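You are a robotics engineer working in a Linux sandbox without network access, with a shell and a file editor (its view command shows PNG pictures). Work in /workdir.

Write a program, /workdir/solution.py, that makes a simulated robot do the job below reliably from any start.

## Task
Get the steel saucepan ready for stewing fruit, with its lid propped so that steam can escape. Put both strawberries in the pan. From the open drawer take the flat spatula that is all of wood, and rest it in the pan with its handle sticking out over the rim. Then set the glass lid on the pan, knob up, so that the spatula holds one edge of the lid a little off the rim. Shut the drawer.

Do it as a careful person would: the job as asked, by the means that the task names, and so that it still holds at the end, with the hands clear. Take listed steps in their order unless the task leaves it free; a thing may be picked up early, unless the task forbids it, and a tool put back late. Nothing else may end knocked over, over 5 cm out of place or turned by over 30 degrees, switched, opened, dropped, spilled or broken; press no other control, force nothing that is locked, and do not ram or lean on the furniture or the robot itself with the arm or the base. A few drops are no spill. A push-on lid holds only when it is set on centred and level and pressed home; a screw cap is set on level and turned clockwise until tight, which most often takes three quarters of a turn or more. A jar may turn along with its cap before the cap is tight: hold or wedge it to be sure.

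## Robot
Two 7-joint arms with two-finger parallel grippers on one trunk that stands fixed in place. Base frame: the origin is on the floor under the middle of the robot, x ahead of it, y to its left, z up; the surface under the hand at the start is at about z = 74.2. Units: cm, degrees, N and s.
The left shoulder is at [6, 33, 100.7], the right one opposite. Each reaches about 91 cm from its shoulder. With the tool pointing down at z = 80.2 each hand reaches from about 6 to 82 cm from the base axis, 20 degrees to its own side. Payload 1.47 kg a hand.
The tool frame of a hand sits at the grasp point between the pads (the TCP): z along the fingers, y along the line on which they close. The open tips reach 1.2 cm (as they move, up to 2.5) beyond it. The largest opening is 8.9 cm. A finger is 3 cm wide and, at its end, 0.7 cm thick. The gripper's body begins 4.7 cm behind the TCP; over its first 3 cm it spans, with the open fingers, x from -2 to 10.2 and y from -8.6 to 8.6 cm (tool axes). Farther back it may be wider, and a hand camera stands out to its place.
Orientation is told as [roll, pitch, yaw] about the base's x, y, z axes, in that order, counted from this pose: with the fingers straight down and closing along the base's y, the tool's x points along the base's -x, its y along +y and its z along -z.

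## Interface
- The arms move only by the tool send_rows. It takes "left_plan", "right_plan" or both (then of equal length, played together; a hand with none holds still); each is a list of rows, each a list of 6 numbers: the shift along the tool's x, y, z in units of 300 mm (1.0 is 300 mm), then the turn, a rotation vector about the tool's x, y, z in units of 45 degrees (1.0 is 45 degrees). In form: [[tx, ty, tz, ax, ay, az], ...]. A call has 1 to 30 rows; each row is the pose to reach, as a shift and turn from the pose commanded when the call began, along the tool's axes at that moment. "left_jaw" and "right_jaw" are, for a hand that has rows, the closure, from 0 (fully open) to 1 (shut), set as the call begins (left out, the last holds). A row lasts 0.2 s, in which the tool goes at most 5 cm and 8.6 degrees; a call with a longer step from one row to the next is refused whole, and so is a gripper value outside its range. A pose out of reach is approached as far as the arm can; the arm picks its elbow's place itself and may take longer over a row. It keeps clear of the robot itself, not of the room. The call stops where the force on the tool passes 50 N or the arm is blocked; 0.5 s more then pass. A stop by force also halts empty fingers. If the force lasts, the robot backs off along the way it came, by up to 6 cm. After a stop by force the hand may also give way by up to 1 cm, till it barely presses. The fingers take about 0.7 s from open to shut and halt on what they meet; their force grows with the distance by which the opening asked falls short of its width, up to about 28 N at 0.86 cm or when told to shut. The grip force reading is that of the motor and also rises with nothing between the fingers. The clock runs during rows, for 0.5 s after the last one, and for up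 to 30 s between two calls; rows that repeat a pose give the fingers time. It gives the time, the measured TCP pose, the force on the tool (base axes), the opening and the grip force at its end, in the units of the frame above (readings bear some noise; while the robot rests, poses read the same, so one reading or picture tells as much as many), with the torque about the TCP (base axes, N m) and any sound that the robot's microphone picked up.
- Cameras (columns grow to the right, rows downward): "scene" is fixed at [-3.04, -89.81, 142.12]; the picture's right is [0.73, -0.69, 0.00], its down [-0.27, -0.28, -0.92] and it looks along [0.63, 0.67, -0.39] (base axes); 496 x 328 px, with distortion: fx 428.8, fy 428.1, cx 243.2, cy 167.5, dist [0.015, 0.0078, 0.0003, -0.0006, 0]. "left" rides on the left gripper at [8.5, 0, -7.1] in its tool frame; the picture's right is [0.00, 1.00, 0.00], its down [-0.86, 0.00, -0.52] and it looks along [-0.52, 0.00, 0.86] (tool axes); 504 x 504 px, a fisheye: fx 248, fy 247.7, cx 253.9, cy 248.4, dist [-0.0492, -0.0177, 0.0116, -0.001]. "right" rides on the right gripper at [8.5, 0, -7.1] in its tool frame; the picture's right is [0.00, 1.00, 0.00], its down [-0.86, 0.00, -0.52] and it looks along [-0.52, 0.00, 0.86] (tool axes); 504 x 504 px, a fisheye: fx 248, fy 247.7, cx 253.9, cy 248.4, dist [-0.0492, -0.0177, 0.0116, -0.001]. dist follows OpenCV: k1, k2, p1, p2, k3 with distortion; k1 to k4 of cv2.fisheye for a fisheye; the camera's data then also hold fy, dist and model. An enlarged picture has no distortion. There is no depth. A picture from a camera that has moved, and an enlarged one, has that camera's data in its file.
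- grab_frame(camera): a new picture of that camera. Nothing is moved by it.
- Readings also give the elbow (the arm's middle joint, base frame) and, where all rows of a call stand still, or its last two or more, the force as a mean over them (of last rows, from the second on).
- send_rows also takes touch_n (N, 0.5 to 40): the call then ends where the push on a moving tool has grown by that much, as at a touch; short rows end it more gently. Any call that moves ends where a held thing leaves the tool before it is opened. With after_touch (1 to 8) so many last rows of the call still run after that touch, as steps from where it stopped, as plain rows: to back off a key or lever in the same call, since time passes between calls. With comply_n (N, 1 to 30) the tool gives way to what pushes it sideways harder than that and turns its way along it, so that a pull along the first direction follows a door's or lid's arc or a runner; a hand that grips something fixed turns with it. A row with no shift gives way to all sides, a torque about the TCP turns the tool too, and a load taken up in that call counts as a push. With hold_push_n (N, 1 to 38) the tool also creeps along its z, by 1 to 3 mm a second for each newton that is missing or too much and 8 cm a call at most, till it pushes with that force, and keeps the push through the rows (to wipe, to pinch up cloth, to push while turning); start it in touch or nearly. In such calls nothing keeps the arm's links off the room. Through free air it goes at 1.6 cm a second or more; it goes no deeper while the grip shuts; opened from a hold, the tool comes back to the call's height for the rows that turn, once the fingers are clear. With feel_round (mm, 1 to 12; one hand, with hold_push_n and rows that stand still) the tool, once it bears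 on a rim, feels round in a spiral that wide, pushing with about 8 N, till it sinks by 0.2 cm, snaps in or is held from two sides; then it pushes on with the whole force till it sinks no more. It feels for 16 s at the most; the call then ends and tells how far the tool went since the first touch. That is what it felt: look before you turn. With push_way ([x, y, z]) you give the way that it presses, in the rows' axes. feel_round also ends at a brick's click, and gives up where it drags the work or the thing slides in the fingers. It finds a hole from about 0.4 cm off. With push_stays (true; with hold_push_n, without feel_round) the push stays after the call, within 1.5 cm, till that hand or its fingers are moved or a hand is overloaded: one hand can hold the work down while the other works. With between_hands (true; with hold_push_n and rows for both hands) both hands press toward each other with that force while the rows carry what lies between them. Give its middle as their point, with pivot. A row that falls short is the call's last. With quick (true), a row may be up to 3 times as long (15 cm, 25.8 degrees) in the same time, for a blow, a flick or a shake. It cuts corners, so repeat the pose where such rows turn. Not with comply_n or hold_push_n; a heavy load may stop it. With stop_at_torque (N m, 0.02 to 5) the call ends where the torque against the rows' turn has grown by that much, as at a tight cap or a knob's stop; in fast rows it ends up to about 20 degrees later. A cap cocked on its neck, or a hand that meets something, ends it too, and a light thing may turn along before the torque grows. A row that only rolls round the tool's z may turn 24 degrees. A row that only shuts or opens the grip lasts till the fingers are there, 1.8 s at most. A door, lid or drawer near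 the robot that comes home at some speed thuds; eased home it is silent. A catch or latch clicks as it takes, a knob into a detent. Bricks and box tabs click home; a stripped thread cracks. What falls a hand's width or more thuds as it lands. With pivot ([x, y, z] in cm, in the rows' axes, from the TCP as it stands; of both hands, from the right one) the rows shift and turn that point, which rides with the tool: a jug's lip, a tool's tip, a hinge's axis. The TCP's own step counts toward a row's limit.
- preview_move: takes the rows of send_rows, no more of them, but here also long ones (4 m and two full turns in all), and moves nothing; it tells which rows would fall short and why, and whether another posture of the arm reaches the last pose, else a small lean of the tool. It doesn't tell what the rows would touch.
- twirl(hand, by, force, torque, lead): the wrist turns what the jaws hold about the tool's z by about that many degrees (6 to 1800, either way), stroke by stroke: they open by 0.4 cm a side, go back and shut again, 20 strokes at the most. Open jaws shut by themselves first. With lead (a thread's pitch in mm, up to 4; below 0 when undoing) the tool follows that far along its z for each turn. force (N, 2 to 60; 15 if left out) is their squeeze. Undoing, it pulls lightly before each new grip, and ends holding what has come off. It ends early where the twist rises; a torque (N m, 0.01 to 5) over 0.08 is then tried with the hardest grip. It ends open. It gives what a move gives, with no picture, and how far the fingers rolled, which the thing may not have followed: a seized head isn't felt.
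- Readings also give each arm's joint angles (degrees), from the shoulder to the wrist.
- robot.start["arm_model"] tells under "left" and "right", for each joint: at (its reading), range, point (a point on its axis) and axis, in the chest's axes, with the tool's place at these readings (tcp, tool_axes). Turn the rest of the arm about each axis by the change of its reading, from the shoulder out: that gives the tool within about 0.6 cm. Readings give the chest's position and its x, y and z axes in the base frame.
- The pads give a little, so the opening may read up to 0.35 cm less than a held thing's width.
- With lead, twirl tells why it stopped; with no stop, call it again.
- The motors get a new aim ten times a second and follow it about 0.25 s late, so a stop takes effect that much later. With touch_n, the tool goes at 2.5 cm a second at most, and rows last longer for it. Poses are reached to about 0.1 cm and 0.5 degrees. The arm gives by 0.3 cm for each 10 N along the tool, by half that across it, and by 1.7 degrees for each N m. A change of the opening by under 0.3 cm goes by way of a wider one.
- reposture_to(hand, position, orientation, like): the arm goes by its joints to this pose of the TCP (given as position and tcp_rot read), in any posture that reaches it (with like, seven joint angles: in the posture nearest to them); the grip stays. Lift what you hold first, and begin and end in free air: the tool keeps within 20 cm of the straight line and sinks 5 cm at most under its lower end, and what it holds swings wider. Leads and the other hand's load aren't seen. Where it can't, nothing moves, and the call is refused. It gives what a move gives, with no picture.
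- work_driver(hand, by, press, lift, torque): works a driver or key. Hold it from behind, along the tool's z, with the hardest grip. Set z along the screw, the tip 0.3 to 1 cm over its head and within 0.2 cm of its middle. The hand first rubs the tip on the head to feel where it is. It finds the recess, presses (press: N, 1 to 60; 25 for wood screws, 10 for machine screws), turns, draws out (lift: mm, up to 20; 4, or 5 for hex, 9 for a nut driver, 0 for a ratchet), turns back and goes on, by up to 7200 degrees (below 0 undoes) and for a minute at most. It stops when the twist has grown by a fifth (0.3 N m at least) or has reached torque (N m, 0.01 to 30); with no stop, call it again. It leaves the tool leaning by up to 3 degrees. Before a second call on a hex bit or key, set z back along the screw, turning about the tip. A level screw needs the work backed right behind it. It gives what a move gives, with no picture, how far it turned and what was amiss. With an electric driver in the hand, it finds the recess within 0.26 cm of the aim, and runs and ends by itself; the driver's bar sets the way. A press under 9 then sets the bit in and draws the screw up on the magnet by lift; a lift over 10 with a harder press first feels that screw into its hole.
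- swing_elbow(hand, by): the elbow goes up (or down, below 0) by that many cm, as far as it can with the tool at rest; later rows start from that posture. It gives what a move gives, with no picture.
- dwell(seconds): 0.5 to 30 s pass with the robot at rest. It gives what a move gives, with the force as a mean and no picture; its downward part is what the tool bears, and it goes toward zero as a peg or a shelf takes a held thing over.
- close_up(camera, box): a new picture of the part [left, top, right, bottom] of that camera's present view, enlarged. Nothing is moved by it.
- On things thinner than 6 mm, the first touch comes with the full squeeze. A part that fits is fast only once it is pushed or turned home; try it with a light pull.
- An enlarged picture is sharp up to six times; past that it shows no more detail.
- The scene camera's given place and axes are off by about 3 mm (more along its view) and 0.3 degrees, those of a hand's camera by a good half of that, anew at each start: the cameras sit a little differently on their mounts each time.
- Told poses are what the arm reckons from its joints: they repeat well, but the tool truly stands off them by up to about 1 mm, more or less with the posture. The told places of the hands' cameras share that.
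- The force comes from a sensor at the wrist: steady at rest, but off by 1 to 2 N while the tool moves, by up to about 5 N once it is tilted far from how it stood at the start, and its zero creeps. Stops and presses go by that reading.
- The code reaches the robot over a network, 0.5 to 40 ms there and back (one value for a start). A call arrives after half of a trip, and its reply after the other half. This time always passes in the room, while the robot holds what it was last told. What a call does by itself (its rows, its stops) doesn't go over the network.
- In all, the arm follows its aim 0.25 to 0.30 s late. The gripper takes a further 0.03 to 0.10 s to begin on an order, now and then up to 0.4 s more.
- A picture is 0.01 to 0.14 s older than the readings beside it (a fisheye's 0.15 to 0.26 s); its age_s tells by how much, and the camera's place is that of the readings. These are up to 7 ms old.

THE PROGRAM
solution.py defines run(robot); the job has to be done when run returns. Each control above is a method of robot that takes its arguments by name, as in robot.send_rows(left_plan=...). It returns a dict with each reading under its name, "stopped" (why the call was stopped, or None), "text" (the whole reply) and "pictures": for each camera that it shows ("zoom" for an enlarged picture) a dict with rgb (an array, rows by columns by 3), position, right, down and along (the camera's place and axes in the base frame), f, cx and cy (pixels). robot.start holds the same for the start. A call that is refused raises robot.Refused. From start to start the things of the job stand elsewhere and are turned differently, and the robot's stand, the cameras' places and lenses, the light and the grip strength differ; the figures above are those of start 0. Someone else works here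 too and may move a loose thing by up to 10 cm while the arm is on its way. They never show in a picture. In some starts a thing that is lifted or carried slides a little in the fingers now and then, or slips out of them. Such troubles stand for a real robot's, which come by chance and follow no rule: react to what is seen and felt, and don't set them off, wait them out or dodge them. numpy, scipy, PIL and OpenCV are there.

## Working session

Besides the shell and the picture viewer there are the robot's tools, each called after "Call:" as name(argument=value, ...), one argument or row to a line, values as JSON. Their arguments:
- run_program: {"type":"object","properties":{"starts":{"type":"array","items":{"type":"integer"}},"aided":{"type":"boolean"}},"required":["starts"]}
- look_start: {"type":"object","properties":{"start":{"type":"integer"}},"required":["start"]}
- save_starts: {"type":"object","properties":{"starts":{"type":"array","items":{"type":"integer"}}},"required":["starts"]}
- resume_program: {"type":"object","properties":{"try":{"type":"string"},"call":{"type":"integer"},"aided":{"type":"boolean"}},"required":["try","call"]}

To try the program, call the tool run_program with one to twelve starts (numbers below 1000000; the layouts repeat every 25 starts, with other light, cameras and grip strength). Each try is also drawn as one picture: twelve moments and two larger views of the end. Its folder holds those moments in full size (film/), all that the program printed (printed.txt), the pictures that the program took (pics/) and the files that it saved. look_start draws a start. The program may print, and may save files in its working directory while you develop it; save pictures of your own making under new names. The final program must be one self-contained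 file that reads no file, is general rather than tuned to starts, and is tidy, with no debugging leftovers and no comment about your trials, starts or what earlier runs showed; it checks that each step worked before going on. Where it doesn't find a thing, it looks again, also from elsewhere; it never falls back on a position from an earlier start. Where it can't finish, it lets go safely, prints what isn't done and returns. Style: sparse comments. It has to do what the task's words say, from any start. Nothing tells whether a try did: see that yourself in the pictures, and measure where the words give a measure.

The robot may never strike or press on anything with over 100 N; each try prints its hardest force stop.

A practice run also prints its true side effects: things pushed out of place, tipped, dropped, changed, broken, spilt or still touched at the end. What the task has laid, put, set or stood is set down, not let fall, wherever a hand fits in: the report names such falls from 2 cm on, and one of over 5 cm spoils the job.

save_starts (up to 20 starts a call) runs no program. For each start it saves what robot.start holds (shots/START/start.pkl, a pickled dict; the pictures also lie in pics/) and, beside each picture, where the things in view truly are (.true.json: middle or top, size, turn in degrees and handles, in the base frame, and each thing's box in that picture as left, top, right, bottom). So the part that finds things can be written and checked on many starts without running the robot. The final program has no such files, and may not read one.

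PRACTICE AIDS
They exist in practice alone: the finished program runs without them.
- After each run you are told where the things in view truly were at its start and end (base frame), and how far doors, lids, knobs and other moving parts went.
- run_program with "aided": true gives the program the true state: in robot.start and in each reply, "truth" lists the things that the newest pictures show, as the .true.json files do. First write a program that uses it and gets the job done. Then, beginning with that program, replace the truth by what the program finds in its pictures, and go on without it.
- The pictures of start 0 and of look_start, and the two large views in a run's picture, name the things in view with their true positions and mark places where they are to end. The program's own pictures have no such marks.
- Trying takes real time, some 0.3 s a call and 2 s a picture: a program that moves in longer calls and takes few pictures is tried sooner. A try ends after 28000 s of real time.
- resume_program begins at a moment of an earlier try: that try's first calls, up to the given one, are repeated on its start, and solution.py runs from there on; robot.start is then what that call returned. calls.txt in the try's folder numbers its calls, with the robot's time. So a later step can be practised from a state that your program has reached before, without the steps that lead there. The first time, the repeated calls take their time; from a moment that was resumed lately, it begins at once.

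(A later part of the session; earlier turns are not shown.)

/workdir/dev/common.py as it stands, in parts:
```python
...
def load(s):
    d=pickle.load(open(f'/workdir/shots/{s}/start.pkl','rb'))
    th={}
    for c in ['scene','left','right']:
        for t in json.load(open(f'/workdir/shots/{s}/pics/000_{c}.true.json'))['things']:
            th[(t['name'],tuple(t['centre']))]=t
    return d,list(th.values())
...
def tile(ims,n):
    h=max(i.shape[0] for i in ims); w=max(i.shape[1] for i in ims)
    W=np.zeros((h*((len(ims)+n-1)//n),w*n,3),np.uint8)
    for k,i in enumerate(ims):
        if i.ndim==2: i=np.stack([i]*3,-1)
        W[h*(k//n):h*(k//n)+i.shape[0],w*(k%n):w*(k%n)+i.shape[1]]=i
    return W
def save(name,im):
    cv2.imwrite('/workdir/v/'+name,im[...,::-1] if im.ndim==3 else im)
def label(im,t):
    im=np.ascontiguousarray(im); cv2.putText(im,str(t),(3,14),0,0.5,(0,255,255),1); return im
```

View /workdir/v/dr.png

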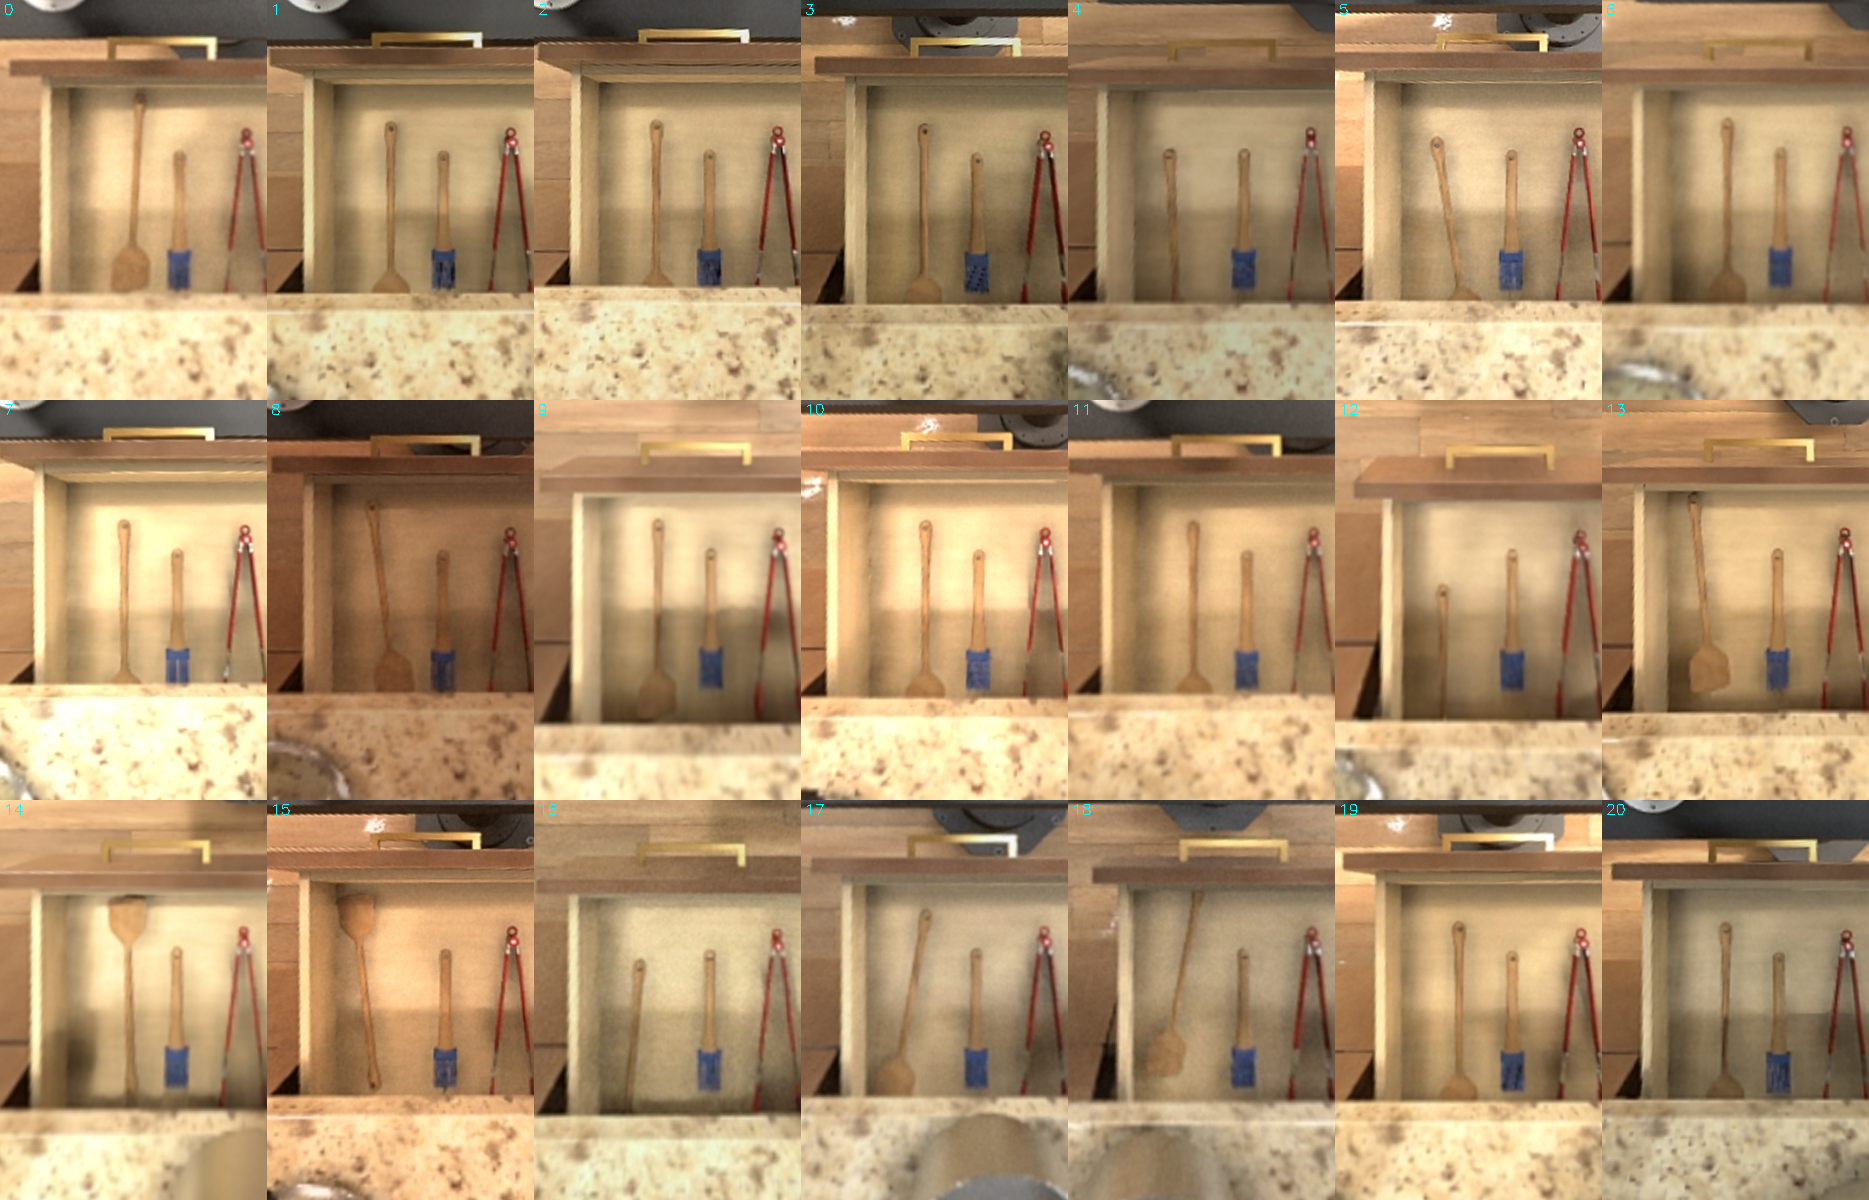

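```bash
cd /workdir && cat > dev/base0.py <<'E'
import numpy as np, cv2, pickle, time
from scipy.spatial.transform import Rotation as Rot
DOWN = np.diag([-1.0, 1.0, -1.0])
def rot(axis, deg):
    return Rot.from_rotvec(np.radians(deg) * np.asarray(axis, float) / np.linalg.norm(axis)).as_matrix()
X,Y,Z=np.eye(3)
def tool(yaw=0, pitch=0, roll=0):
    return rot(Z,yaw) @ rot(Y,pitch) @ rot(X,roll) @ DOWN
def project(pic,P):
    P=np.asarray(P,float); d=P-np.asarray(pic['position'])
    x=d@np.asarray(pic['right']); y=d@np.asarray(pic['down']); z=d@np.asarray(pic['along'])
    k=pic.get('dist'); fy=pic.get('fy',pic['f'])
    if pic.get('model')=='fisheye':
        r=np.hypot(x,y)+1e-9; t=np.arctan2(r,z); t2=t*t
        s=t*(1+t2*(k[0]+t2*(k[1]+t2*(k[2]+t2*k[3]))))/r
        a,b=x*s,y*s
    else:
        z=np.maximum(z,1e-3); a,b=x/z,y/z
        if k is not None:
            r2=a*a+b*b; g=1+r2*(k[0]+r2*(k[1]+r2*k[4]))
            a,b=a*g+2*k[2]*a*b+k[3]*(r2+2*a*a), b*g+k[2]*(r2+2*b*b)+2*k[3]*a*b
    return np.stack([pic['f']*a+pic['cx'],fy*b+pic['cy']],-1)
LOG=[]
class Arm:
    def __init__(s, robot, name):
        s.robot, s.name = robot, name
        s.read(robot.start)
    def read(s, r):
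        s.last = r
        s.p = np.array(r[s.name+'_position'], float)
        s.R = Rot.from_euler('xyz', r[s.name+'_tcp_rot'], degrees=True).as_matrix() @ DOWN
        s.width=r[s.name+'_gripper_width']; s.grip=r[s.name+'_grip_force']; s.force=np.array(r[s.name+'_ft_force'])
    def rows(s,p,R,step,turn):
        d = s.R.T @ (np.asarray(p,float)-s.p); w = np.degrees(Rot.from_matrix(s.R.T@R).as_rotvec())
        n = int(max(1,np.ceil(max(np.linalg.norm(d)/step, np.linalg.norm(w)/turn))))
        return [[*(d*k/n/30), *(w*k/n/45)] for k in range(1,n+1)]
    def go(s, p, R=None, step=4, turn=8, jaw=None, **kw):
        R = s.R if R is None else R
        while True:
            rows=s.rows(p,R,step,turn)
            a={s.name+'_plan':[[float(v) for v in r] for r in rows[:30]]}
            if jaw is not None: a[s.name+'_jaw']=float(jaw)
            r=s.robot.send_rows(**a,**kw); s.read(r)
            print('go',s.name,np.round(p,2),'->',s.p,r[s.name+'_tcp_rot'],'F',s.force,'w',s.width,s.grip,r['stopped'],'t',r['time_s'],r[s.name+'_joint angles'])
            if r['stopped'] or len(rows)<=30: return r
    def jaw(s,c,n=1):
        r=s.robot.send_rows(**{s.name+'_plan':[[0]*6]*n,s.name+'_jaw':float(c)}); s.read(r)
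        print('jaw',round(c,3),s.width,s.grip,s.force,r['stopped'],r['time_s']); return r
def snap(robot,cam,tag):
    r=robot.grab_frame(camera=cam); LOG.append((tag,r['pictures'][cam],r.get('truth'))); return r['pictures'][cam]
def zoom(robot,cam,pic,P,half,tag):
    u,v=project(pic,P); h=half*pic['f']/np.linalg.norm(np.asarray(P)-pic['position'])
    H,W=pic['rgb'].shape[:2]
    box=[int(max(0,u-h)),int(max(0,v-h)),int(min(W,u+h)),int(min(H,v+h))]
    try:
        r=robot.close_up(camera=cam,box=box)
    except robot.Refused as e:
        print('refused',e); return
    LOG.append((tag,r['pictures']['zoom'],r.get('truth'))); return r['pictures']['zoom']
def dump():
    pickle.dump(LOG,open('log.pkl','wb'))
E
cat dev/base0.py - > solution.py <<'E'
def run(robot):
    T={}
    for t in robot.start['truth']: T.setdefault(t['name'],[]).append(t)
    print(robot.start['truth'])
    L,Rr=Arm(robot,'left'),Arm(robot,'right')
    sc=robot.start['pictures']['scene']
    pan=np.array(T['saucepan'][0]['centre']); lid=np.array(T['saucepan lid'][0]['centre'])
    zoom(robot,'scene',sc,pan,20,'pan'); zoom(robot,'scene',sc,lid,12,'lid')
    r=L.go([60,40,110],tool(-45))
    print(r['text']); print(r.keys(), r['pictures'].keys())
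    zoom(robot,'scene',sc,L.p+[0,0,10],18,'grip side')
    L.go([60,40,110],tool(45))
    zoom(robot,'scene',sc,L.p+[0,0,10],18,'grip front')
    snap(robot,'left','open')
    for c in (.2,.4,.6,.8,.9,1,.6): L.jaw(c)
    zoom(robot,'scene',sc,L.p+[0,0,10],18,'grip front')
    snap(robot,'left','.6')
    r=robot.preview_move(left_plan=[[0,0,0,0,0,0],[-3,0,0,0,0,0]]); print(r)
    r=robot.preview_move(left_plan=[[0,0,0,0,0,k] for k in range(1,7)]); print(r)
    r=robot.preview_move(left_plan=[[0,0,0,0,0,-k] for k in range(1,7)]); print(r)
    r=robot.preview_move(left_plan=[[0.1,0,0,0,0,0]]); print(r)
    Rr.go([60,-20,112],tool(0))
    L.go([60,20,120],tool(90,-50))
    p=snap(robot,'left','other hand')
    L.go([50,40,120],tool(0))
    Rr.go(lid+[-10,0,14],tool(0))
    p=snap(robot,'right','lid'); zoom(robot,'right',p,lid,12,'lid')
    Rr.go(pan+[-15,0,20],tool(0))
    p=snap(robot,'right','pan'); zoom(robot,'right',p,pan,16,'pan')
    sp=np.array(T['wooden spatula'][0]['centre'])
    Rr.go([sp[0]-8,sp[1],110],tool(0))
    Rr.go([sp[0]-8,sp[1],98],tool(0))
    p=snap(robot,'right','sp'); z=zoom(robot,'right',p,sp,16,'sp')
    print({k:v for k,v in z.items() if k!='rgb'},z['rgb'].shape)
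    dump()
E
```

```text
(no output)
```

Call:
run_program(
  starts=[8],
  aided=true,
)

```text
start 8: the program ran to its end; ended at 29 s after 34 calls; force stops 0; side effects: none; picture: runs/003_start8/film.png
truly, at the start (base frame, cm): strawberry middle [57.9, 61.2, 92.6], turned -14.0 degrees; saucepan middle [65.6, 10.5, 95.9], turned -113.0 degrees; strawberry middle [51.3, 45.0, 92.3], turned -168.0 degrees; wooden spatula middle [40.8, -17.9, 74.8], turned 7.0 degrees; centre top drawer middle [40.7, 9.3, 76.5], slid to 30.0 (shut 0.0, open 46.0); saucepan lid middle [59.9, -27.6, 93.9], turned 150.0 degrees
truly, at the end (base frame, cm): strawberry middle [57.9, 61.2, 92.6], turned -14.0 degrees; saucepan middle [65.6, 10.5, 95.9], turned -113.0 degrees; strawberry middle [51.3, 45.0, 92.3], turned -168.0 degrees; wooden spatula middle [40.8, -17.9, 74.8], turned 7.0 degrees; centre top drawer middle [40.7, 9.3, 76.5], slid to 30.0 (shut 0.0, open 46.0); saucepan lid middle [59.9, -27.6, 93.9], turned 150.0 degrees; pastry brush middle [44.0, -9.0, 74.8], turned 0.0 degrees; tongs middle [44.6, 2.5, 75.7], turned 0.0 degrees; slotted spoon middle [44.0, 12.0, 75.4], turned 0.0 degrees
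truly, parts that move: centre top drawer slides from 0 (shut) to 460 (open) mm: 300 at the start, 300 to 300 on the way, 300 at the end; blender speed dial turns from 0 (shut) to 120 (open) degrees: 0 at the start, 0 to 0 on the way, 0 at the end; kitchen scale tare button slides from 0 (shut) to 2 (open) mm: -0 at the start, -0 to -0 on the way, -0 at the end; portable cooktop heat dial turns from 210 (shut) to 0 (open) degrees: 210 at the start, 210 to 210 on the way, 210 at the end
22.5, 79.5]], 'moves': 'slides', 'axis': [-1.0, 0.0, 0.0], 'now': 30.0, 'shut_open': [0.0, 46.0]}, {'name': 'saucepan lid', 'centre': [59.9, -27.6, 93.9], 'size': [18.0, 18.0, 5.8], 'yaw': 150.0, 'tilt': 0, 'foot_top_z': [91.0, 96.8], 'handles': [[59.9, -27.6, 96.2]]}, {'name': 'cereal bowl', 'centre': [87.0, 47.7, 94.4], 'size': [15.0, 14.8, 6.8], 'yaw': -90.0, 'tilt': 0, 'foot_top_z': [91.0, 97.8]}, {'name': 'kitchen scale tare button', 'centre': [83.4, 62.5, 92.9], 'handles': [[83.4, 62.5, 93.1]], 'moves': 'slides', 'axis': [0.0, 0.0, -1.0], 'now': -0.0, 'shut_open': [0.0, 0.2]}, {'name': 'turner', 'centre': [44.0, 40.0, 75.2], 'size': [32.7, 7.7, 1.9], 'yaw': 0.0, 'tilt': 0, 'foot_top_z': [74.2, 76.1], 'handles': [[33.5, 40.0, 75.1]]}, {'name': 'whisk', 'centre': [44.0, 30.0, 76.9], 'size': [28.9, 5.6, 5.3], 'yaw': 0.0, 'tilt': 0, 'foot_top_z': [74.2, 79.5], 'handles': [[36.0, 29.8, 75.6]]}, {'name': 'blender speed dial', 'centre': [100.7, 42.0, 99.5], 'handles': [[100.8, 42.0, 99.5]], 'moves': 'turns', 'axis': [1.0, 0.0, -0.06], 'pivot': [101.9, 42.0, 99.4], 'now': 0.0, 'shut_open': [0.0, 120.0]}], 'pictures': {}}
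go right [ 60 -20 112] -> [ 60.   -19.92 112.1 ] [0.0, 0.0, 0.0] F [ 0.1  0.1 -0.3] w 8.88 0.1 None t 15.6 [24.8, 19.0, -15.2, 67.7, 5.0, 93.9, -169.3]
go left [ 60  20 120] -> [ 59.9   24.05 118.02] [4.1, -40.3, 78.6] F [-0.7  0.3  0.3] w 3.6 0.0 None t 17.8 [175.3, -50.0, -88.0, 49.0, -101.5, 139.9, -75.3]
go left [ 50  40 120] -> [ 50.04  39.95 119.91] [-0.2, 0.0, -0.4] F [-0.3  0.   0.3] w 3.6 0.1 None t 20.7 [126.2, -64.7, -42.3, 71.4, -72.2, 140.2, -142.9]
go right [ 49.9 -27.6 107.9] -> [ 49.91 -27.71 107.79] [0.0, 0.0, 0.0] F [ 0.3  0.2 -0.1] w 8.88 0.0 None t 22.8 [24.2, -7.4, -16.0, 106.5, -2.0, 80.7, -171.5]
go right [ 50.6  10.5 115.9] -> [ 50.46   6.47 115.01] [0.0, 0.0, 0.0] F [0.1 0.2 0. ] w 8.88 0.0 None t 25.6 [42.4, 44.2, -3.8, 20.6, 2.9, 115.3, -139.1]
go right [ 32.8 -17.9 110. ] -> [ 32.82 -18.02 109.93] [0.1, -0.1, 0.0] F [ 0.  -0.2 -0.3] w 8.88 0.1 None t 28.1 [39.0, -33.1, -6.9, 124.9, -3.7, 87.8, -146.7]
go right [ 32.8 -17.9  98. ] -> [ 32.79 -17.85  98.1 ] [0.0, 0.2, 0.0] F [-0.1 -0.1  0.4] w 8.88 0.0 None t 29.3 [38.9, -33.1, -8.0, 144.3, -4.6, 68.8, -146.1]
{'position': array([ 24.38, -17.86, 105.2 ]), 'right': array([ 9.0e-04,  1.0e+00, -1.3e-03]), 'down': array([ 8.565e-01, -1.000e-04,  5.161e-01]), 'along': array([ 0.5161, -0.0015, -0.8565]), 'f': 437.9, 'cx': 252.9, 'cy': 284.7, 'age_s': 0.162} (504, 504, 3)
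```

```bash
cd /workdir && ls runs runs/003_start8 runs/003_start8/pics | head -70; cut -c1-700 runs/003_start8/printed.txt | tail -n +2 | head -60; head -5 runs/003_start8/calls.txt; cd dev; python3 -c "
from common import *
L=pickle.load(open('../runs/003_start8/log.pkl','rb'))
save('a.png',tile([label(p['rgb'].copy(),t) for t,p,_ in L],4))
for t,p,_ in L: print(t,p['rgb'].shape,p['f'],p['cx'],p['cy'],p['along'])
"
```

```text
runs:
003_start8

runs/003_start8:
calls.txt
film
film.png
log.pkl
pics
printed.txt
solution.py

runs/003_start8/pics:
000_left.json
000_left.png
000_right.json
000_right.png
000_scene.json
000_scene.png
001_zoom.json
001_zoom.png
002_zoom.json
002_zoom.png
004_zoom.json
004_zoom.png
007_zoom.json
007_zoom.png
008_left.json
008_left.png
017_zoom.json
017_zoom.png
018_left.json
018_left.png
026_left.json
026_left.png
030_right.json
030_right.png
031_zoom.json
031_zoom.png
033_right.json
033_right.png
034_zoom.json
034_zoom.png
038_right.json
038_right.png
039_zoom.json
039_zoom.png
go left [ 60  40 110] -> [ 55.17  36.74 112.32] [0.1, -0.2, -37.1] F [-0.3  0.4 -0.1] w 8.88 0.1 None t 2.4 [135.8, -79.5, -39.7, 79.3, -86.6, 140.9, -175.4]
time_s: 2.4
left_position: [55.17, 36.74, 112.32]
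left_tcp_rot: [0.1, -0.2, -37.1]
left_ft_force: [-0.3, 0.4, -0.1]
left_ft_torque: [-0.06, -0.03, 0.0]
left_gripper_width: 8.88
left_grip_force: 0.1
left_joint angles: [135.8, -79.5, -39.7, 79.3, -86.6, 140.9, -175.4]
left_elbow: [28.49, 50.11, 110.0]
left hand out of reach, approached as far as the arm can: row 8 (row 8: joint 7 at its end (1 is at the shoulder); short by 2.3 cm and 3.0 degrees)
right_position: [30.59, -9.42, 129.95]
right_tcp_rot: [0.0, 0.0, 0.0]
right_ft_force: [0.4, -0.3, -0.1]
right_ft_torque: [0.04, 0.05, -0.01]
right_gripper_width: 8.88
right_grip_force: 0.0
right_joint angles: [43.8, -8.2, 0.0, 67.4, 0.0, 120.8, -136.3]
right_elbow: [6.7, -32.3, 130.4]
left joints allow a turn about the tool's z of: [0.0, -350.0]
chest position: [0.01, 0.0, 100.7]
chest axes: [[1.0, -0.0001, 0.0], [0.0001, 1.0, 0.0], [0.0, 0.0, 1.0]]
dict_keys(['stopped', 'text', 'time_s', 'left_position', 'left_tcp_rot', 'left_ft_force', 'left_ft_torque', 'left_gripper_width', 'left_grip_force', 'left_joint angles', 'left_elbow', 'left hand out of reach, approached as far as the arm can', 'right_position', 'right_tcp_rot', 'right_ft_force', 'right_ft_torque', 'right_gripper_width', 'right_grip_force', 'right_joint angles', 'right_elbow', "left joints allow a turn about the tool's z of", 'chest position', 'chest axes', 'truth', 'pictures']) dict_keys([])
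go left [ 60  40 110] -> [ 59.99  40.03 109.98] [0.1, 0.2, 45.1] F [0.2 0.  0. ] w 8.88 0.0 None t 5.2 [136.5, -78.0, -45.3, 70.3, -92.8, 136.0, -104.3]
jaw 0.2 7.08 0.0 [-0.3  0.3 -0.4] None 6.4
jaw 0.4 5.28 0.1 [-0.2  0.2 -0.3] None 7.3
jaw 0.6 3.6 0.0 [-0.2  0.  -0.2] None 8.2
jaw 0.8 1.8 0.1 [ 0.   0.1 -0.2] None 9.2
jaw 0.9 0.8 0.2 [ 0.1  0.  -0.1] None 10.1
jaw 1 0.0 22.3 [-0.1  0.  -0.3] None 11.1
jaw 0.6 3.6 0.0 [ 0.   0.1 -0.5] None 12.2
{'stopped': None, 'text': 'left hand would fall short: row 2 (row 2: the arm is stretched; short by 79.9 cm and 0.0 degrees; no clear posture reaches the last pose from here)', 'left hand would fall short': 'row 2 (row 2: the arm is stretched; short by 79.9 cm and 0.0 degrees; no clear posture reaches the last pose from here)', 'truth': [{'name': 'strawberry', 'centre': [57.9, 61.2, 92.6], 'size': [4.0, 3.4, 3.2], 'yaw': -14.0, 'tilt': 0, 'foot_top_z': [91.0, 94.2]}, {'name': 'saucepan', 'centre': [65.6, 10.5, 95.9], 'size': [34.4, 17.8, 9.7], 'yaw': -113.0, 'tilt': 0, 'foot_top_z': [91.0, 100.7], 'handles': [[61.4, 0.4, 99.5]]}, {'name': 'strawberry', 'centre': [51.3, 45.0, 92.3], 'size': [
{'stopped': None, 'text': 'left hand would fall short: row 2, 3, 4, 5, 6 (row 2: joint 7 at its end (1 is at the shoulder); short by 0.0 cm and 19.0 degrees; another posture of the arm reaches the last pose)', 'left hand would fall short': 'row 2, 3, 4, 5, 6 (row 2: joint 7 at its end (1 is at the shoulder); short by 0.0 cm and 19.0 degrees; another posture of the arm reaches the last pose)', 'truth': [{'name': 'strawberry', 'centre': [57.9, 61.2, 92.6], 'size': [4.0, 3.4, 3.2], 'yaw': -14.0, 'tilt': 0, 'foot_top_z': [91.0, 94.2]}, {'name': 'saucepan', 'centre': [65.6, 10.5, 95.9], 'size': [34.4, 17.8, 9.7], 'yaw': -113.0, 'tilt': 0, 'foot_top_z':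 [91.0, 100.7], 'handles': [[61.4, 0.4, 99.5]
{'stopped': None, 'text': 'every row is in reach', 'every row is in reach': '', 'truth': [{'name': 'strawberry', 'centre': [57.9, 61.2, 92.6], 'size': [4.0, 3.4, 3.2], 'yaw': -14.0, 'tilt': 0, 'foot_top_z': [91.0, 94.2]}, {'name': 'saucepan', 'centre': [65.6, 10.5, 95.9], 'size': [34.4, 17.8, 9.7], 'yaw': -113.0, 'tilt': 0, 'foot_top_z': [91.0, 100.7], 'handles': [[61.4, 0.4, 99.5]]}, {'name': 'strawberry', 'centre': [51.3, 45.0, 92.3], 'size': [4.0, 3.2, 3.0], 'yaw': -168.0, 'tilt': 21, 'foot_top_z': [89.9, 94.6]}, {'name': 'wooden spatula', 'centre': [40.8, -17.9, 74.8], 'size': [29.7, 5.7, 1.1], 'yaw': 7.0, 'tilt': 0, 'foot_top_z': [74.2, 75.3], 'handles': [[34.7, -18.7, 74.8]]}, {'name':
{'stopped': None, 'text': 'every row is in reach', 'every row is in reach': '', 'truth': [{'name': 'strawberry', 'centre': [57.9, 61.2, 92.6], 'size': [4.0, 3.4, 3.2], 'yaw': -14.0, 'tilt': 0, 'foot_top_z': [91.0, 94.2]}, {'name': 'saucepan', 'centre': [65.6, 10.5, 95.9], 'size': [34.4, 17.8, 9.7], 'yaw': -113.0, 'tilt': 0, 'foot_top_z': [91.0, 100.7], 'handles': [[61.4, 0.4, 99.5]]}, {'name': 'strawberry', 'centre': [51.3, 45.0, 92.3], 'size': [4.0, 3.2, 3.0], 'yaw': -168.0, 'tilt': 21, 'foot_top_z': [89.9, 94.6]}, {'name': 'wooden spatula', 'centre': [40.8, -17.9, 74.8], 'size': [29.7, 5.7, 1.1], 'yaw': 7.0, 'tilt': 0, 'foot_top_z': [74.2, 75.3], 'handles': [[34.7, -18.7, 74.8]]}, {'name':
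go right [ 60 -20 112] -> [ 60.   -19.92 112.1 ] [0.0, 0.0, 0.0] F [ 0.1  0.1 -0.3] w 8.88 0.1 None t 15.6 [24.8, 19.0, -15.2, 67.7, 5.0, 93.9, -169.3]
go left [ 60  20 120] -> [ 59.9   24.05 118.02] [4.1, -40.3, 78.6] F [-0.7  0.3  0.3] w 3.6 0.0 None t 17.8 [175.3, -50.0, -88.0, 49.0, -101.5, 139.9, -75.3]
go left [ 50  40 120] -> [ 50.04  39.95 119.91] [-0.2, 0.0, -0.4] F [-0.3  0.   0.3] w 3.6 0.1 None t 20.7 [126.2, -64.7, -42.3, 71.4, -72.2, 140.2, -142.9]
go right [ 49.9 -27.6 107.9] -> [ 49.91 -27.71 107.79] [0.0, 0.0, 0.0] F [ 0.3  0.2 -0.1] w 8.88 0.0 None t 22.8 [24.2, -7.4, -16.0, 106.5, -2.0, 80.7, -171.5]
go right [ 50.6  10.5 115.9] -> [ 50.46   6.47 115.01] [0.0, 0.0, 0.0] F [0.1 0.2 0. ] w 8.88 0.0 None t 25.6 [42.4, 44.2, -3.8, 20.6, 2.9, 115.3, -139.1]
go right [ 32.8 -17.9 110. ] -> [ 32.82 -18.02 109.93] [0.1, -0.1, 0.0] F [ 0.  -0.2 -0.3] w 8.88 0.1 None t 28.1 [39.0, -33.1, -6.9, 124.9, -3.7, 87.8, -146.7]
go right [ 32.8 -17.9  98. ] -> [ 32.79 -17.85  98.1 ] [0.0, 0.2, 0.0] F [-0.1 -0.1  0.4] w 8.88 0.0 None t 29.3 [38.9, -33.1, -8.0, 144.3, -4.6, 68.8, -146.1]
{'position': array([ 24.38, -17.86, 105.2 ]), 'right': array([ 9.0e-04,  1.0e+00, -1.3e-03]), 'down': array([ 8.565e-01, -1.000e-04,  5.161e-01]), 'along': array([ 0.5161, -0.0015, -0.8565]), 'f': 437.9, 'cx': 252.9, 'cy': 284.7, 'age_s': 0.162} (504, 504, 3)
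1 0.0 s close_up
2 0.1 s close_up
3 2.4 s send_rows
4 2.4 s close_up
5 5.2 s send_rows
pan (324, 496, 3) 894.6 327.0 146.6 [ 0.3336 -0.905  -0.2639]
lid (324, 496, 3) 1937.9 131.8 232.0 [ 0.3336 -0.905  -0.2639]
grip side (324, 496, 3) 799.0 343.4 310.2 [ 0.3336 -0.905  -0.2639]
grip front (324, 496, 3) 735.8 391.9 285.7 [ 0.3336 -0.905  -0.2639]
open (504, 504, 3) 248.0 253.9 248.4 [ 0.3636  0.3644 -0.8574]
grip front (324, 496, 3) 735.8 391.1 285.7 [ 0.3336 -0.905  -0.2639]
.6 (504, 504, 3) 248.0 253.9 248.4 [ 0.3641  0.3647 -0.8571]
other hand (504, 504, 3) 248.0 253.9 248.4 [ 0.1287  0.9396 -0.3172]
lid (504, 504, 3) 248.0 253.9 248.4 [ 5.180e-01 -5.000e-04 -8.554e-01]
lid (504, 504, 3) 449.2 248.7 139.1 [ 5.180e-01 -5.000e-04 -8.554e-01]
pan (504, 504, 3) 248.0 253.9 248.4 [ 5.184e-01 -4.000e-04 -8.552e-01]
pan (504, 504, 3) 402.3 173.5 129.9 [ 5.184e-01 -4.000e-04 -8.552e-01]
sp (504, 504, 3) 248.0 253.9 248.4 [ 0.516  -0.0015 -0.8566]
sp (504, 504, 3) 437.9 252.9 284.7 [ 0.5161 -0.0015 -0.8565]
```

View /workdir/v/a.png

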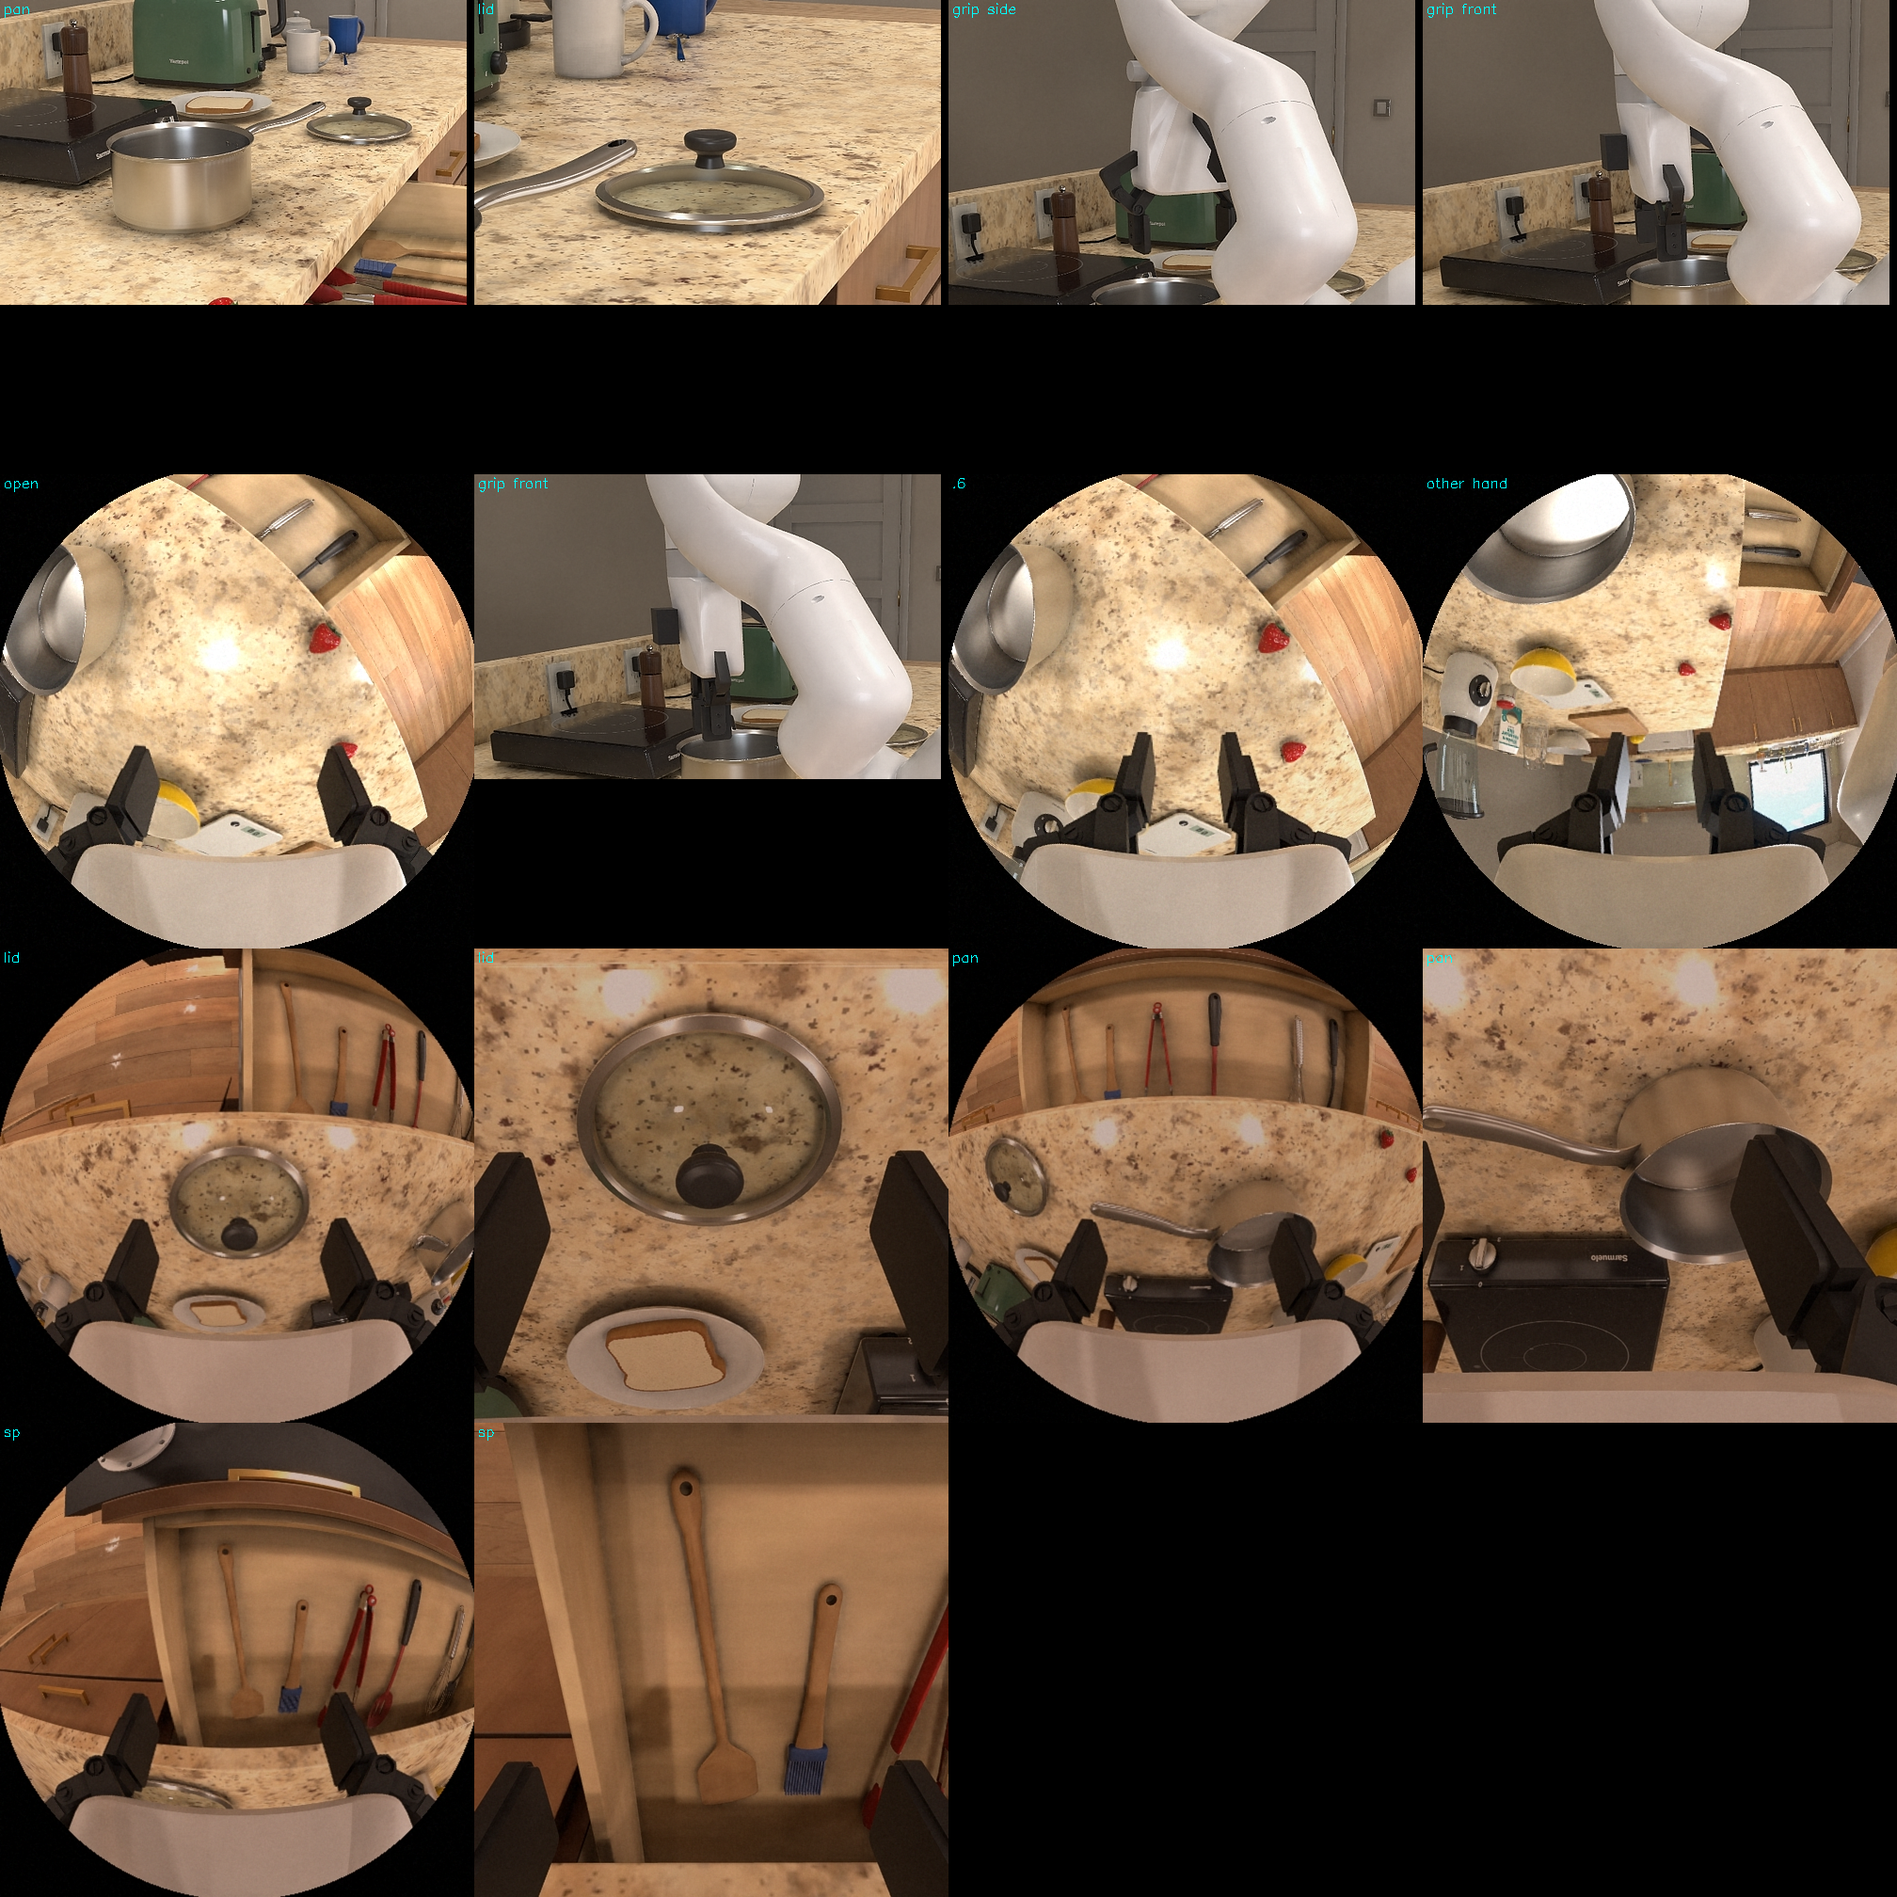

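```bash
cd /workdir/dev && python3 -c "
from common import *
SL=np.array([6,33]);SR=np.array([6,-33])
f=lambda p:'(%.0f,%.0f) L%.0f R%.0f'%(p[0],p[1],np.linalg.norm(p[:2]-SL),np.linalg.norm(p[:2]-SR))
for s in range(25):
    d,th=load(s)
    T={}
    for t in th: T.setdefault(t['name'],[]).append(t)
    p=T['saucepan'][0]; a=np.radians(p['yaw']); pot=np.array(p['centre'][:2])-8.3*np.array([np.cos(a),np.sin(a)])
    c=np.array(T['centre top drawer'][0]['centre']); sp=T['wooden spatula'][0]
    print(s,'pot',f(pot),'h%.0f'%p['yaw'],'| lid',f(np.array(T['saucepan lid'][0]['centre'])),'| b',*[f(np.array(b['centre'])) for b in T['strawberry']],'| dr',c[:2],'sp',np.round(np.array(sp['centre'])-c,1)[:2],sp['yaw'])
for s in range(0,40,2):
    d,th=load(s); print(s,d['left_joint angles'],d['right_joint angles'])
"
cd /workdir; cat dev/base0.py - > solution.py <<'E'
def run(robot):
    L,Rr=Arm(robot,'left'),Arm(robot,'right')
    sc=robot.start['pictures']['scene']
    P=np.array([50,55,112.])
    d=P+[0,0,8]-sc['position']; az=np.degrees(np.arctan2(d[1],d[0]))
    r=robot.reposture_to(hand='left',position=list(P),orientation=[0,0,180],like=[-20,0,0,80,0,90,0]); L.read(r); print(r['text'])
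    for yaw,js in ((az-90,(0,1)),(az+180,(0,.5,.62,.8,1)),(az,(.5,))):
        L.go(P,tool(180)); L.go(P,tool(yaw)); L.go(P,tool(yaw))
        for j in js:
            L.jaw(j)
            z=zoom(robot,'scene',sc,L.p+[0,0,8],14,'g'); z['pose']=(L.p,L.R,L.width)
            z=snap(robot,'left','h'); z['pose']=(L.p,L.R,L.width)
        z=snap(robot,'scene','s'); z['pose']=(L.p,L.R,L.width)
    dump()
E
```

```text
0 pot (68,2) L69 R71 h-88 | lid (63,-46) L97 R58 | b (70,26) L65 R88 (68,32) L62 R90 | dr [40.7  4.3] sp [ -0.9 -25. ] -3.0
1 pot (56,5) L57 R63 h-15 | lid (63,-38) L91 R57 | b (58,31) L52 R82 (52,63) L55 R106 | dr [40.7  4.3] sp [  3.3 -26.3] 0.0
2 pot (58,13) L56 R69 h-64 | lid (68,-34) L91 R62 | b (52,40) L47 R87 (70,62) L71 R115 | dr [40.7  9.3] sp [  3.3 -26.3] 0.0
3 pot (60,10) L58 R69 h-8 | lid (62,-43) L95 R57 | b (70,36) L64 R94 (76,46) L71 R105 | dr [45.7 14.3] sp [  3.3 -26.3] 0.0
4 pot (68,5) L68 R73 h-90 | lid (66,-43) L97 R61 | b (75,27) L69 R92 (60,60) L60 R107 | dr [45.7 -5.7] sp [  7.6 -28.8] 3.0
5 pot (74,10) L72 R81 h-174 | lid (64,-44) L96 R59 | b (72,46) L67 R103 (68,22) L62 R83 | dr [45.7  4.3] sp [  5.6 -27.2] 9.0
6 pot (77,-3) L80 R78 h161 | lid (66,-38) L93 R60 | b (69,22) L64 R84 (81,48) L76 R110 | dr [45.7 -5.7] sp [  3.3 -26.3] 0.0
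7 pot (62,9) L61 R70 h104 | lid (62,-32) L86 R56 | b (76,60) L75 R117 (72,54) L70 R110 | dr [40.7  9.3] sp [  3.3 -26.3] 0.0
8 pot (69,18) L65 R81 h-113 | lid (60,-28) L81 R54 | b (58,61) L59 R108 (51,45) L47 R90 | dr [40.7  9.3] sp [  0.1 -27.2] 7.0
9 pot (81,-9) L86 R79 h86 | lid (78,-35) L100 R73 | b (66,12) L63 R74 (72,35) L66 R95 | dr [55.7  4.3] sp [  3.3 -26.3] 0.0
10 pot (70,18) L66 R82 h-107 | lid (70,-29) L89 R64 | b (70,56) L68 R109 (60,54) L58 R102 | dr [45.7  4.3] sp [  3.3 -26.3] 0.0
11 pot (73,7) L72 R77 h-163 | lid (57,-45) L93 R52 | b (57,37) L51 R87 (70,48) L66 R103 | dr [40.7  4.3] sp [  3.3 -26.3] 0.0
12 pot (72,17) L68 R83 h-92 | lid (72,-28) L90 R66 | b (75,37) L69 R98 (77,30) L71 R95 | dr [55.7 14.3] sp [ 12.9 -28.7] 0.0
13 pot (83,-10) L88 R80 h-165 | lid (68,-44) L99 R63 | b (88,9) L86 R93 (60,44) L55 R94 | dr [50.7 -0.7] sp [ -0.8 -29.6] 5.0
14 pot (65,-10) L73 R64 h-32 | lid (69,-53) L106 R66 | b (78,40) L73 R103 (76,48) L72 R107 | dr [50.7 -0.7] sp [ -0.1 -25.5] -178.0
15 pot (66,29) L60 R87 h-79 | lid (68,-22) L83 R63 | b (64,60) L64 R110 (78,47) L74 R108 | dr [45.7  9.3] sp [ -1.  -30.6] -174.0
16 pot (82,-0) L83 R83 h-97 | lid (68,-48) L102 R64 | b (71,16) L67 R81 (74,36) L68 R97 | dr [50.7 -0.7] sp [  9.1 -30. ] -5.0
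17 pot (61,-14) L72 R58 h23 | lid (70,-52) L106 R67 | b (56,12) L54 R68 (65,43) L60 R96 | dr [45.7  4.3] sp [  1.6 -28.4] -10.0
18 pot (62,-17) L75 R59 h63 | lid (74,-53) L110 R71 | b (63,18) L59 R77 (84,50) L79 R113 | dr [45.7 14.3] sp [ -2.7 -27.7] -11.0
19 pot (70,11) L68 R78 h-88 | lid (67,-30) L88 R61 | b (56,40) L50 R88 (75,46) L70 R105 | dr [45.7 14.3] sp [  3.3 -26.3] 0.0
20 pot (63,-4) L68 R64 h-90 | lid (59,-46) L95 R55 | b (70,24) L65 R86 (60,41) L55 R92 | dr [40.7  4.3] sp [  3.3 -26.3] 0.0
21 pot (80,-14) L87 R76 h175 | lid (69,-44) L99 R64 | b (86,41) L80 R109 (82,17) L78 R92 | dr [ 50.7 -10.7] sp [ -0.7 -26.6] 4.0
22 pot (59,7) L59 R66 h-102 | lid (63,-43) L95 R58 | b (52,29) L46 R77 (74,47) L70 R105 | dr [40.7  9.3] sp [  3.3 -26.3] 0.0
23 pot (72,-11) L80 R70 h87 | lid (81,-54) L115 R78 | b (73,42) L67 R100 (81,49) L77 R111 | dr [55.7 -5.7] sp [  2.9 -28.9] -173.0
24 pot (74,8) L73 R80 h-148 | lid (66,-48) L101 R62 | b (69,30) L63 R90 (80,36) L75 R102 | dr [45.7 14.3] sp [  3.8 -29.4] -5.0
0 [-33.8, -9.7, -4.4, 88.7, -0.7, 100.9, 141.8] [42.7, -13.7, -2.0, 69.4, -0.5, 124.4, -139.6]
2 [70.3, -31.2, -26.1, 94.2, -14.4, 113.7, -138.3] [53.2, -12.3, -15.7, 84.8, -3.4, 106.9, -143.1]
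4 [-38.9, -9.6, -0.9, 88.8, -0.2, 100.9, 140.2] [49.9, -16.5, -7.5, 69.8, -2.7, 126.6, -139.0]
6 [54.7, -13.6, -16.9, 86.6, -4.1, 106.4, -143.0] [50.9, -22.7, -7.7, 82.0, -3.5, 120.5, -137.9]
8 [50.8, -28.6, -16.3, 97.2, -8.2, 110.2, -146.4] [43.8, -8.2, 0.0, 67.4, 0.0, 120.8, -136.3]
10 [50.9, -19.5, -7.0, 82.0, -2.6, 117.4, -137.0] [33.2, -8.4, 3.7, 87.5, 0.6, 100.9, -143.0]
12 [47.6, -16.2, -4.9, 76.1, -1.6, 120.1, -137.9] [41.9, -14.5, -0.1, 76.3, 0.0, 118.2, -138.2]
14 [50.4, -12.9, -12.5, 91.7, -2.8, 100.8, -142.2] [46.4, -17.6, -4.2, 78.4, -1.5, 119.2, -138.3]
16 [43.0, -11.4, -6.1, 90.5, -1.3, 100.9, -143.2] [50.3, -21.7, -7.7, 77.4, -3.5, 124.1, -138.8]
18 [68.8, -16.2, -27.3, 87.5, -7.7, 106.8, -139.9] [50.0, -17.8, -7.6, 72.1, -2.8, 125.5, -138.8]
20 [-38.0, -9.7, 0.7, 88.9, 0.0, 100.8, 142.5] [51.3, -17.2, -8.4, 70.9, -3.1, 126.1, -138.5]
22 [49.1, -16.6, -12.7, 94.9, -3.6, 101.3, -143.6] [65.1, -18.6, -24.9, 88.5, -7.9, 108.5, -140.8]
24 [-27.4, -10.0, -14.5, 88.7, -2.4, 101.0, 138.0] [51.6, -13.1, -13.5, 91.7, -3.0, 101.0, -142.2]
26 [74.7, -25.3, -29.7, 87.7, -13.4, 114.1, -138.1] [37.3, -8.3, -1.9, 80.0, -0.3, 108.3, -144.7]
28 [83.9, -23.9, -35.3, 85.0, -14.9, 114.1, -135.4] [69.2, -15.9, -28.3, 80.7, -8.2, 113.2, -141.4]
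30 [46.1, -13.9, -4.6, 68.8, -1.3, 125.1, -139.1] [57.6, -13.0, -19.1, 85.3, -4.4, 107.1, -142.4]
32 [-47.3, -16.9, -2.1, 75.5, -0.7, 121.4, 130.3] [41.0, -6.2, 5.3, 71.2, 0.6, 115.0, -133.5]
34 [40.6, -9.0, -5.4, 79.5, -0.9, 109.5, -145.0] [70.8, -22.9, -28.0, 87.0, -11.4, 113.0, -139.8]
36 [48.4, -11.3, -12.4, 80.9, -2.6, 110.1, -144.8] [70.7, -24.8, -27.7, 92.8, -12.0, 109.0, -138.5]
38 [-57.7, -10.4, 20.1, 88.8, 3.6, 101.0, 142.8] [77.9, -27.3, -31.2, 91.5, -14.8, 111.6, -135.7]
```

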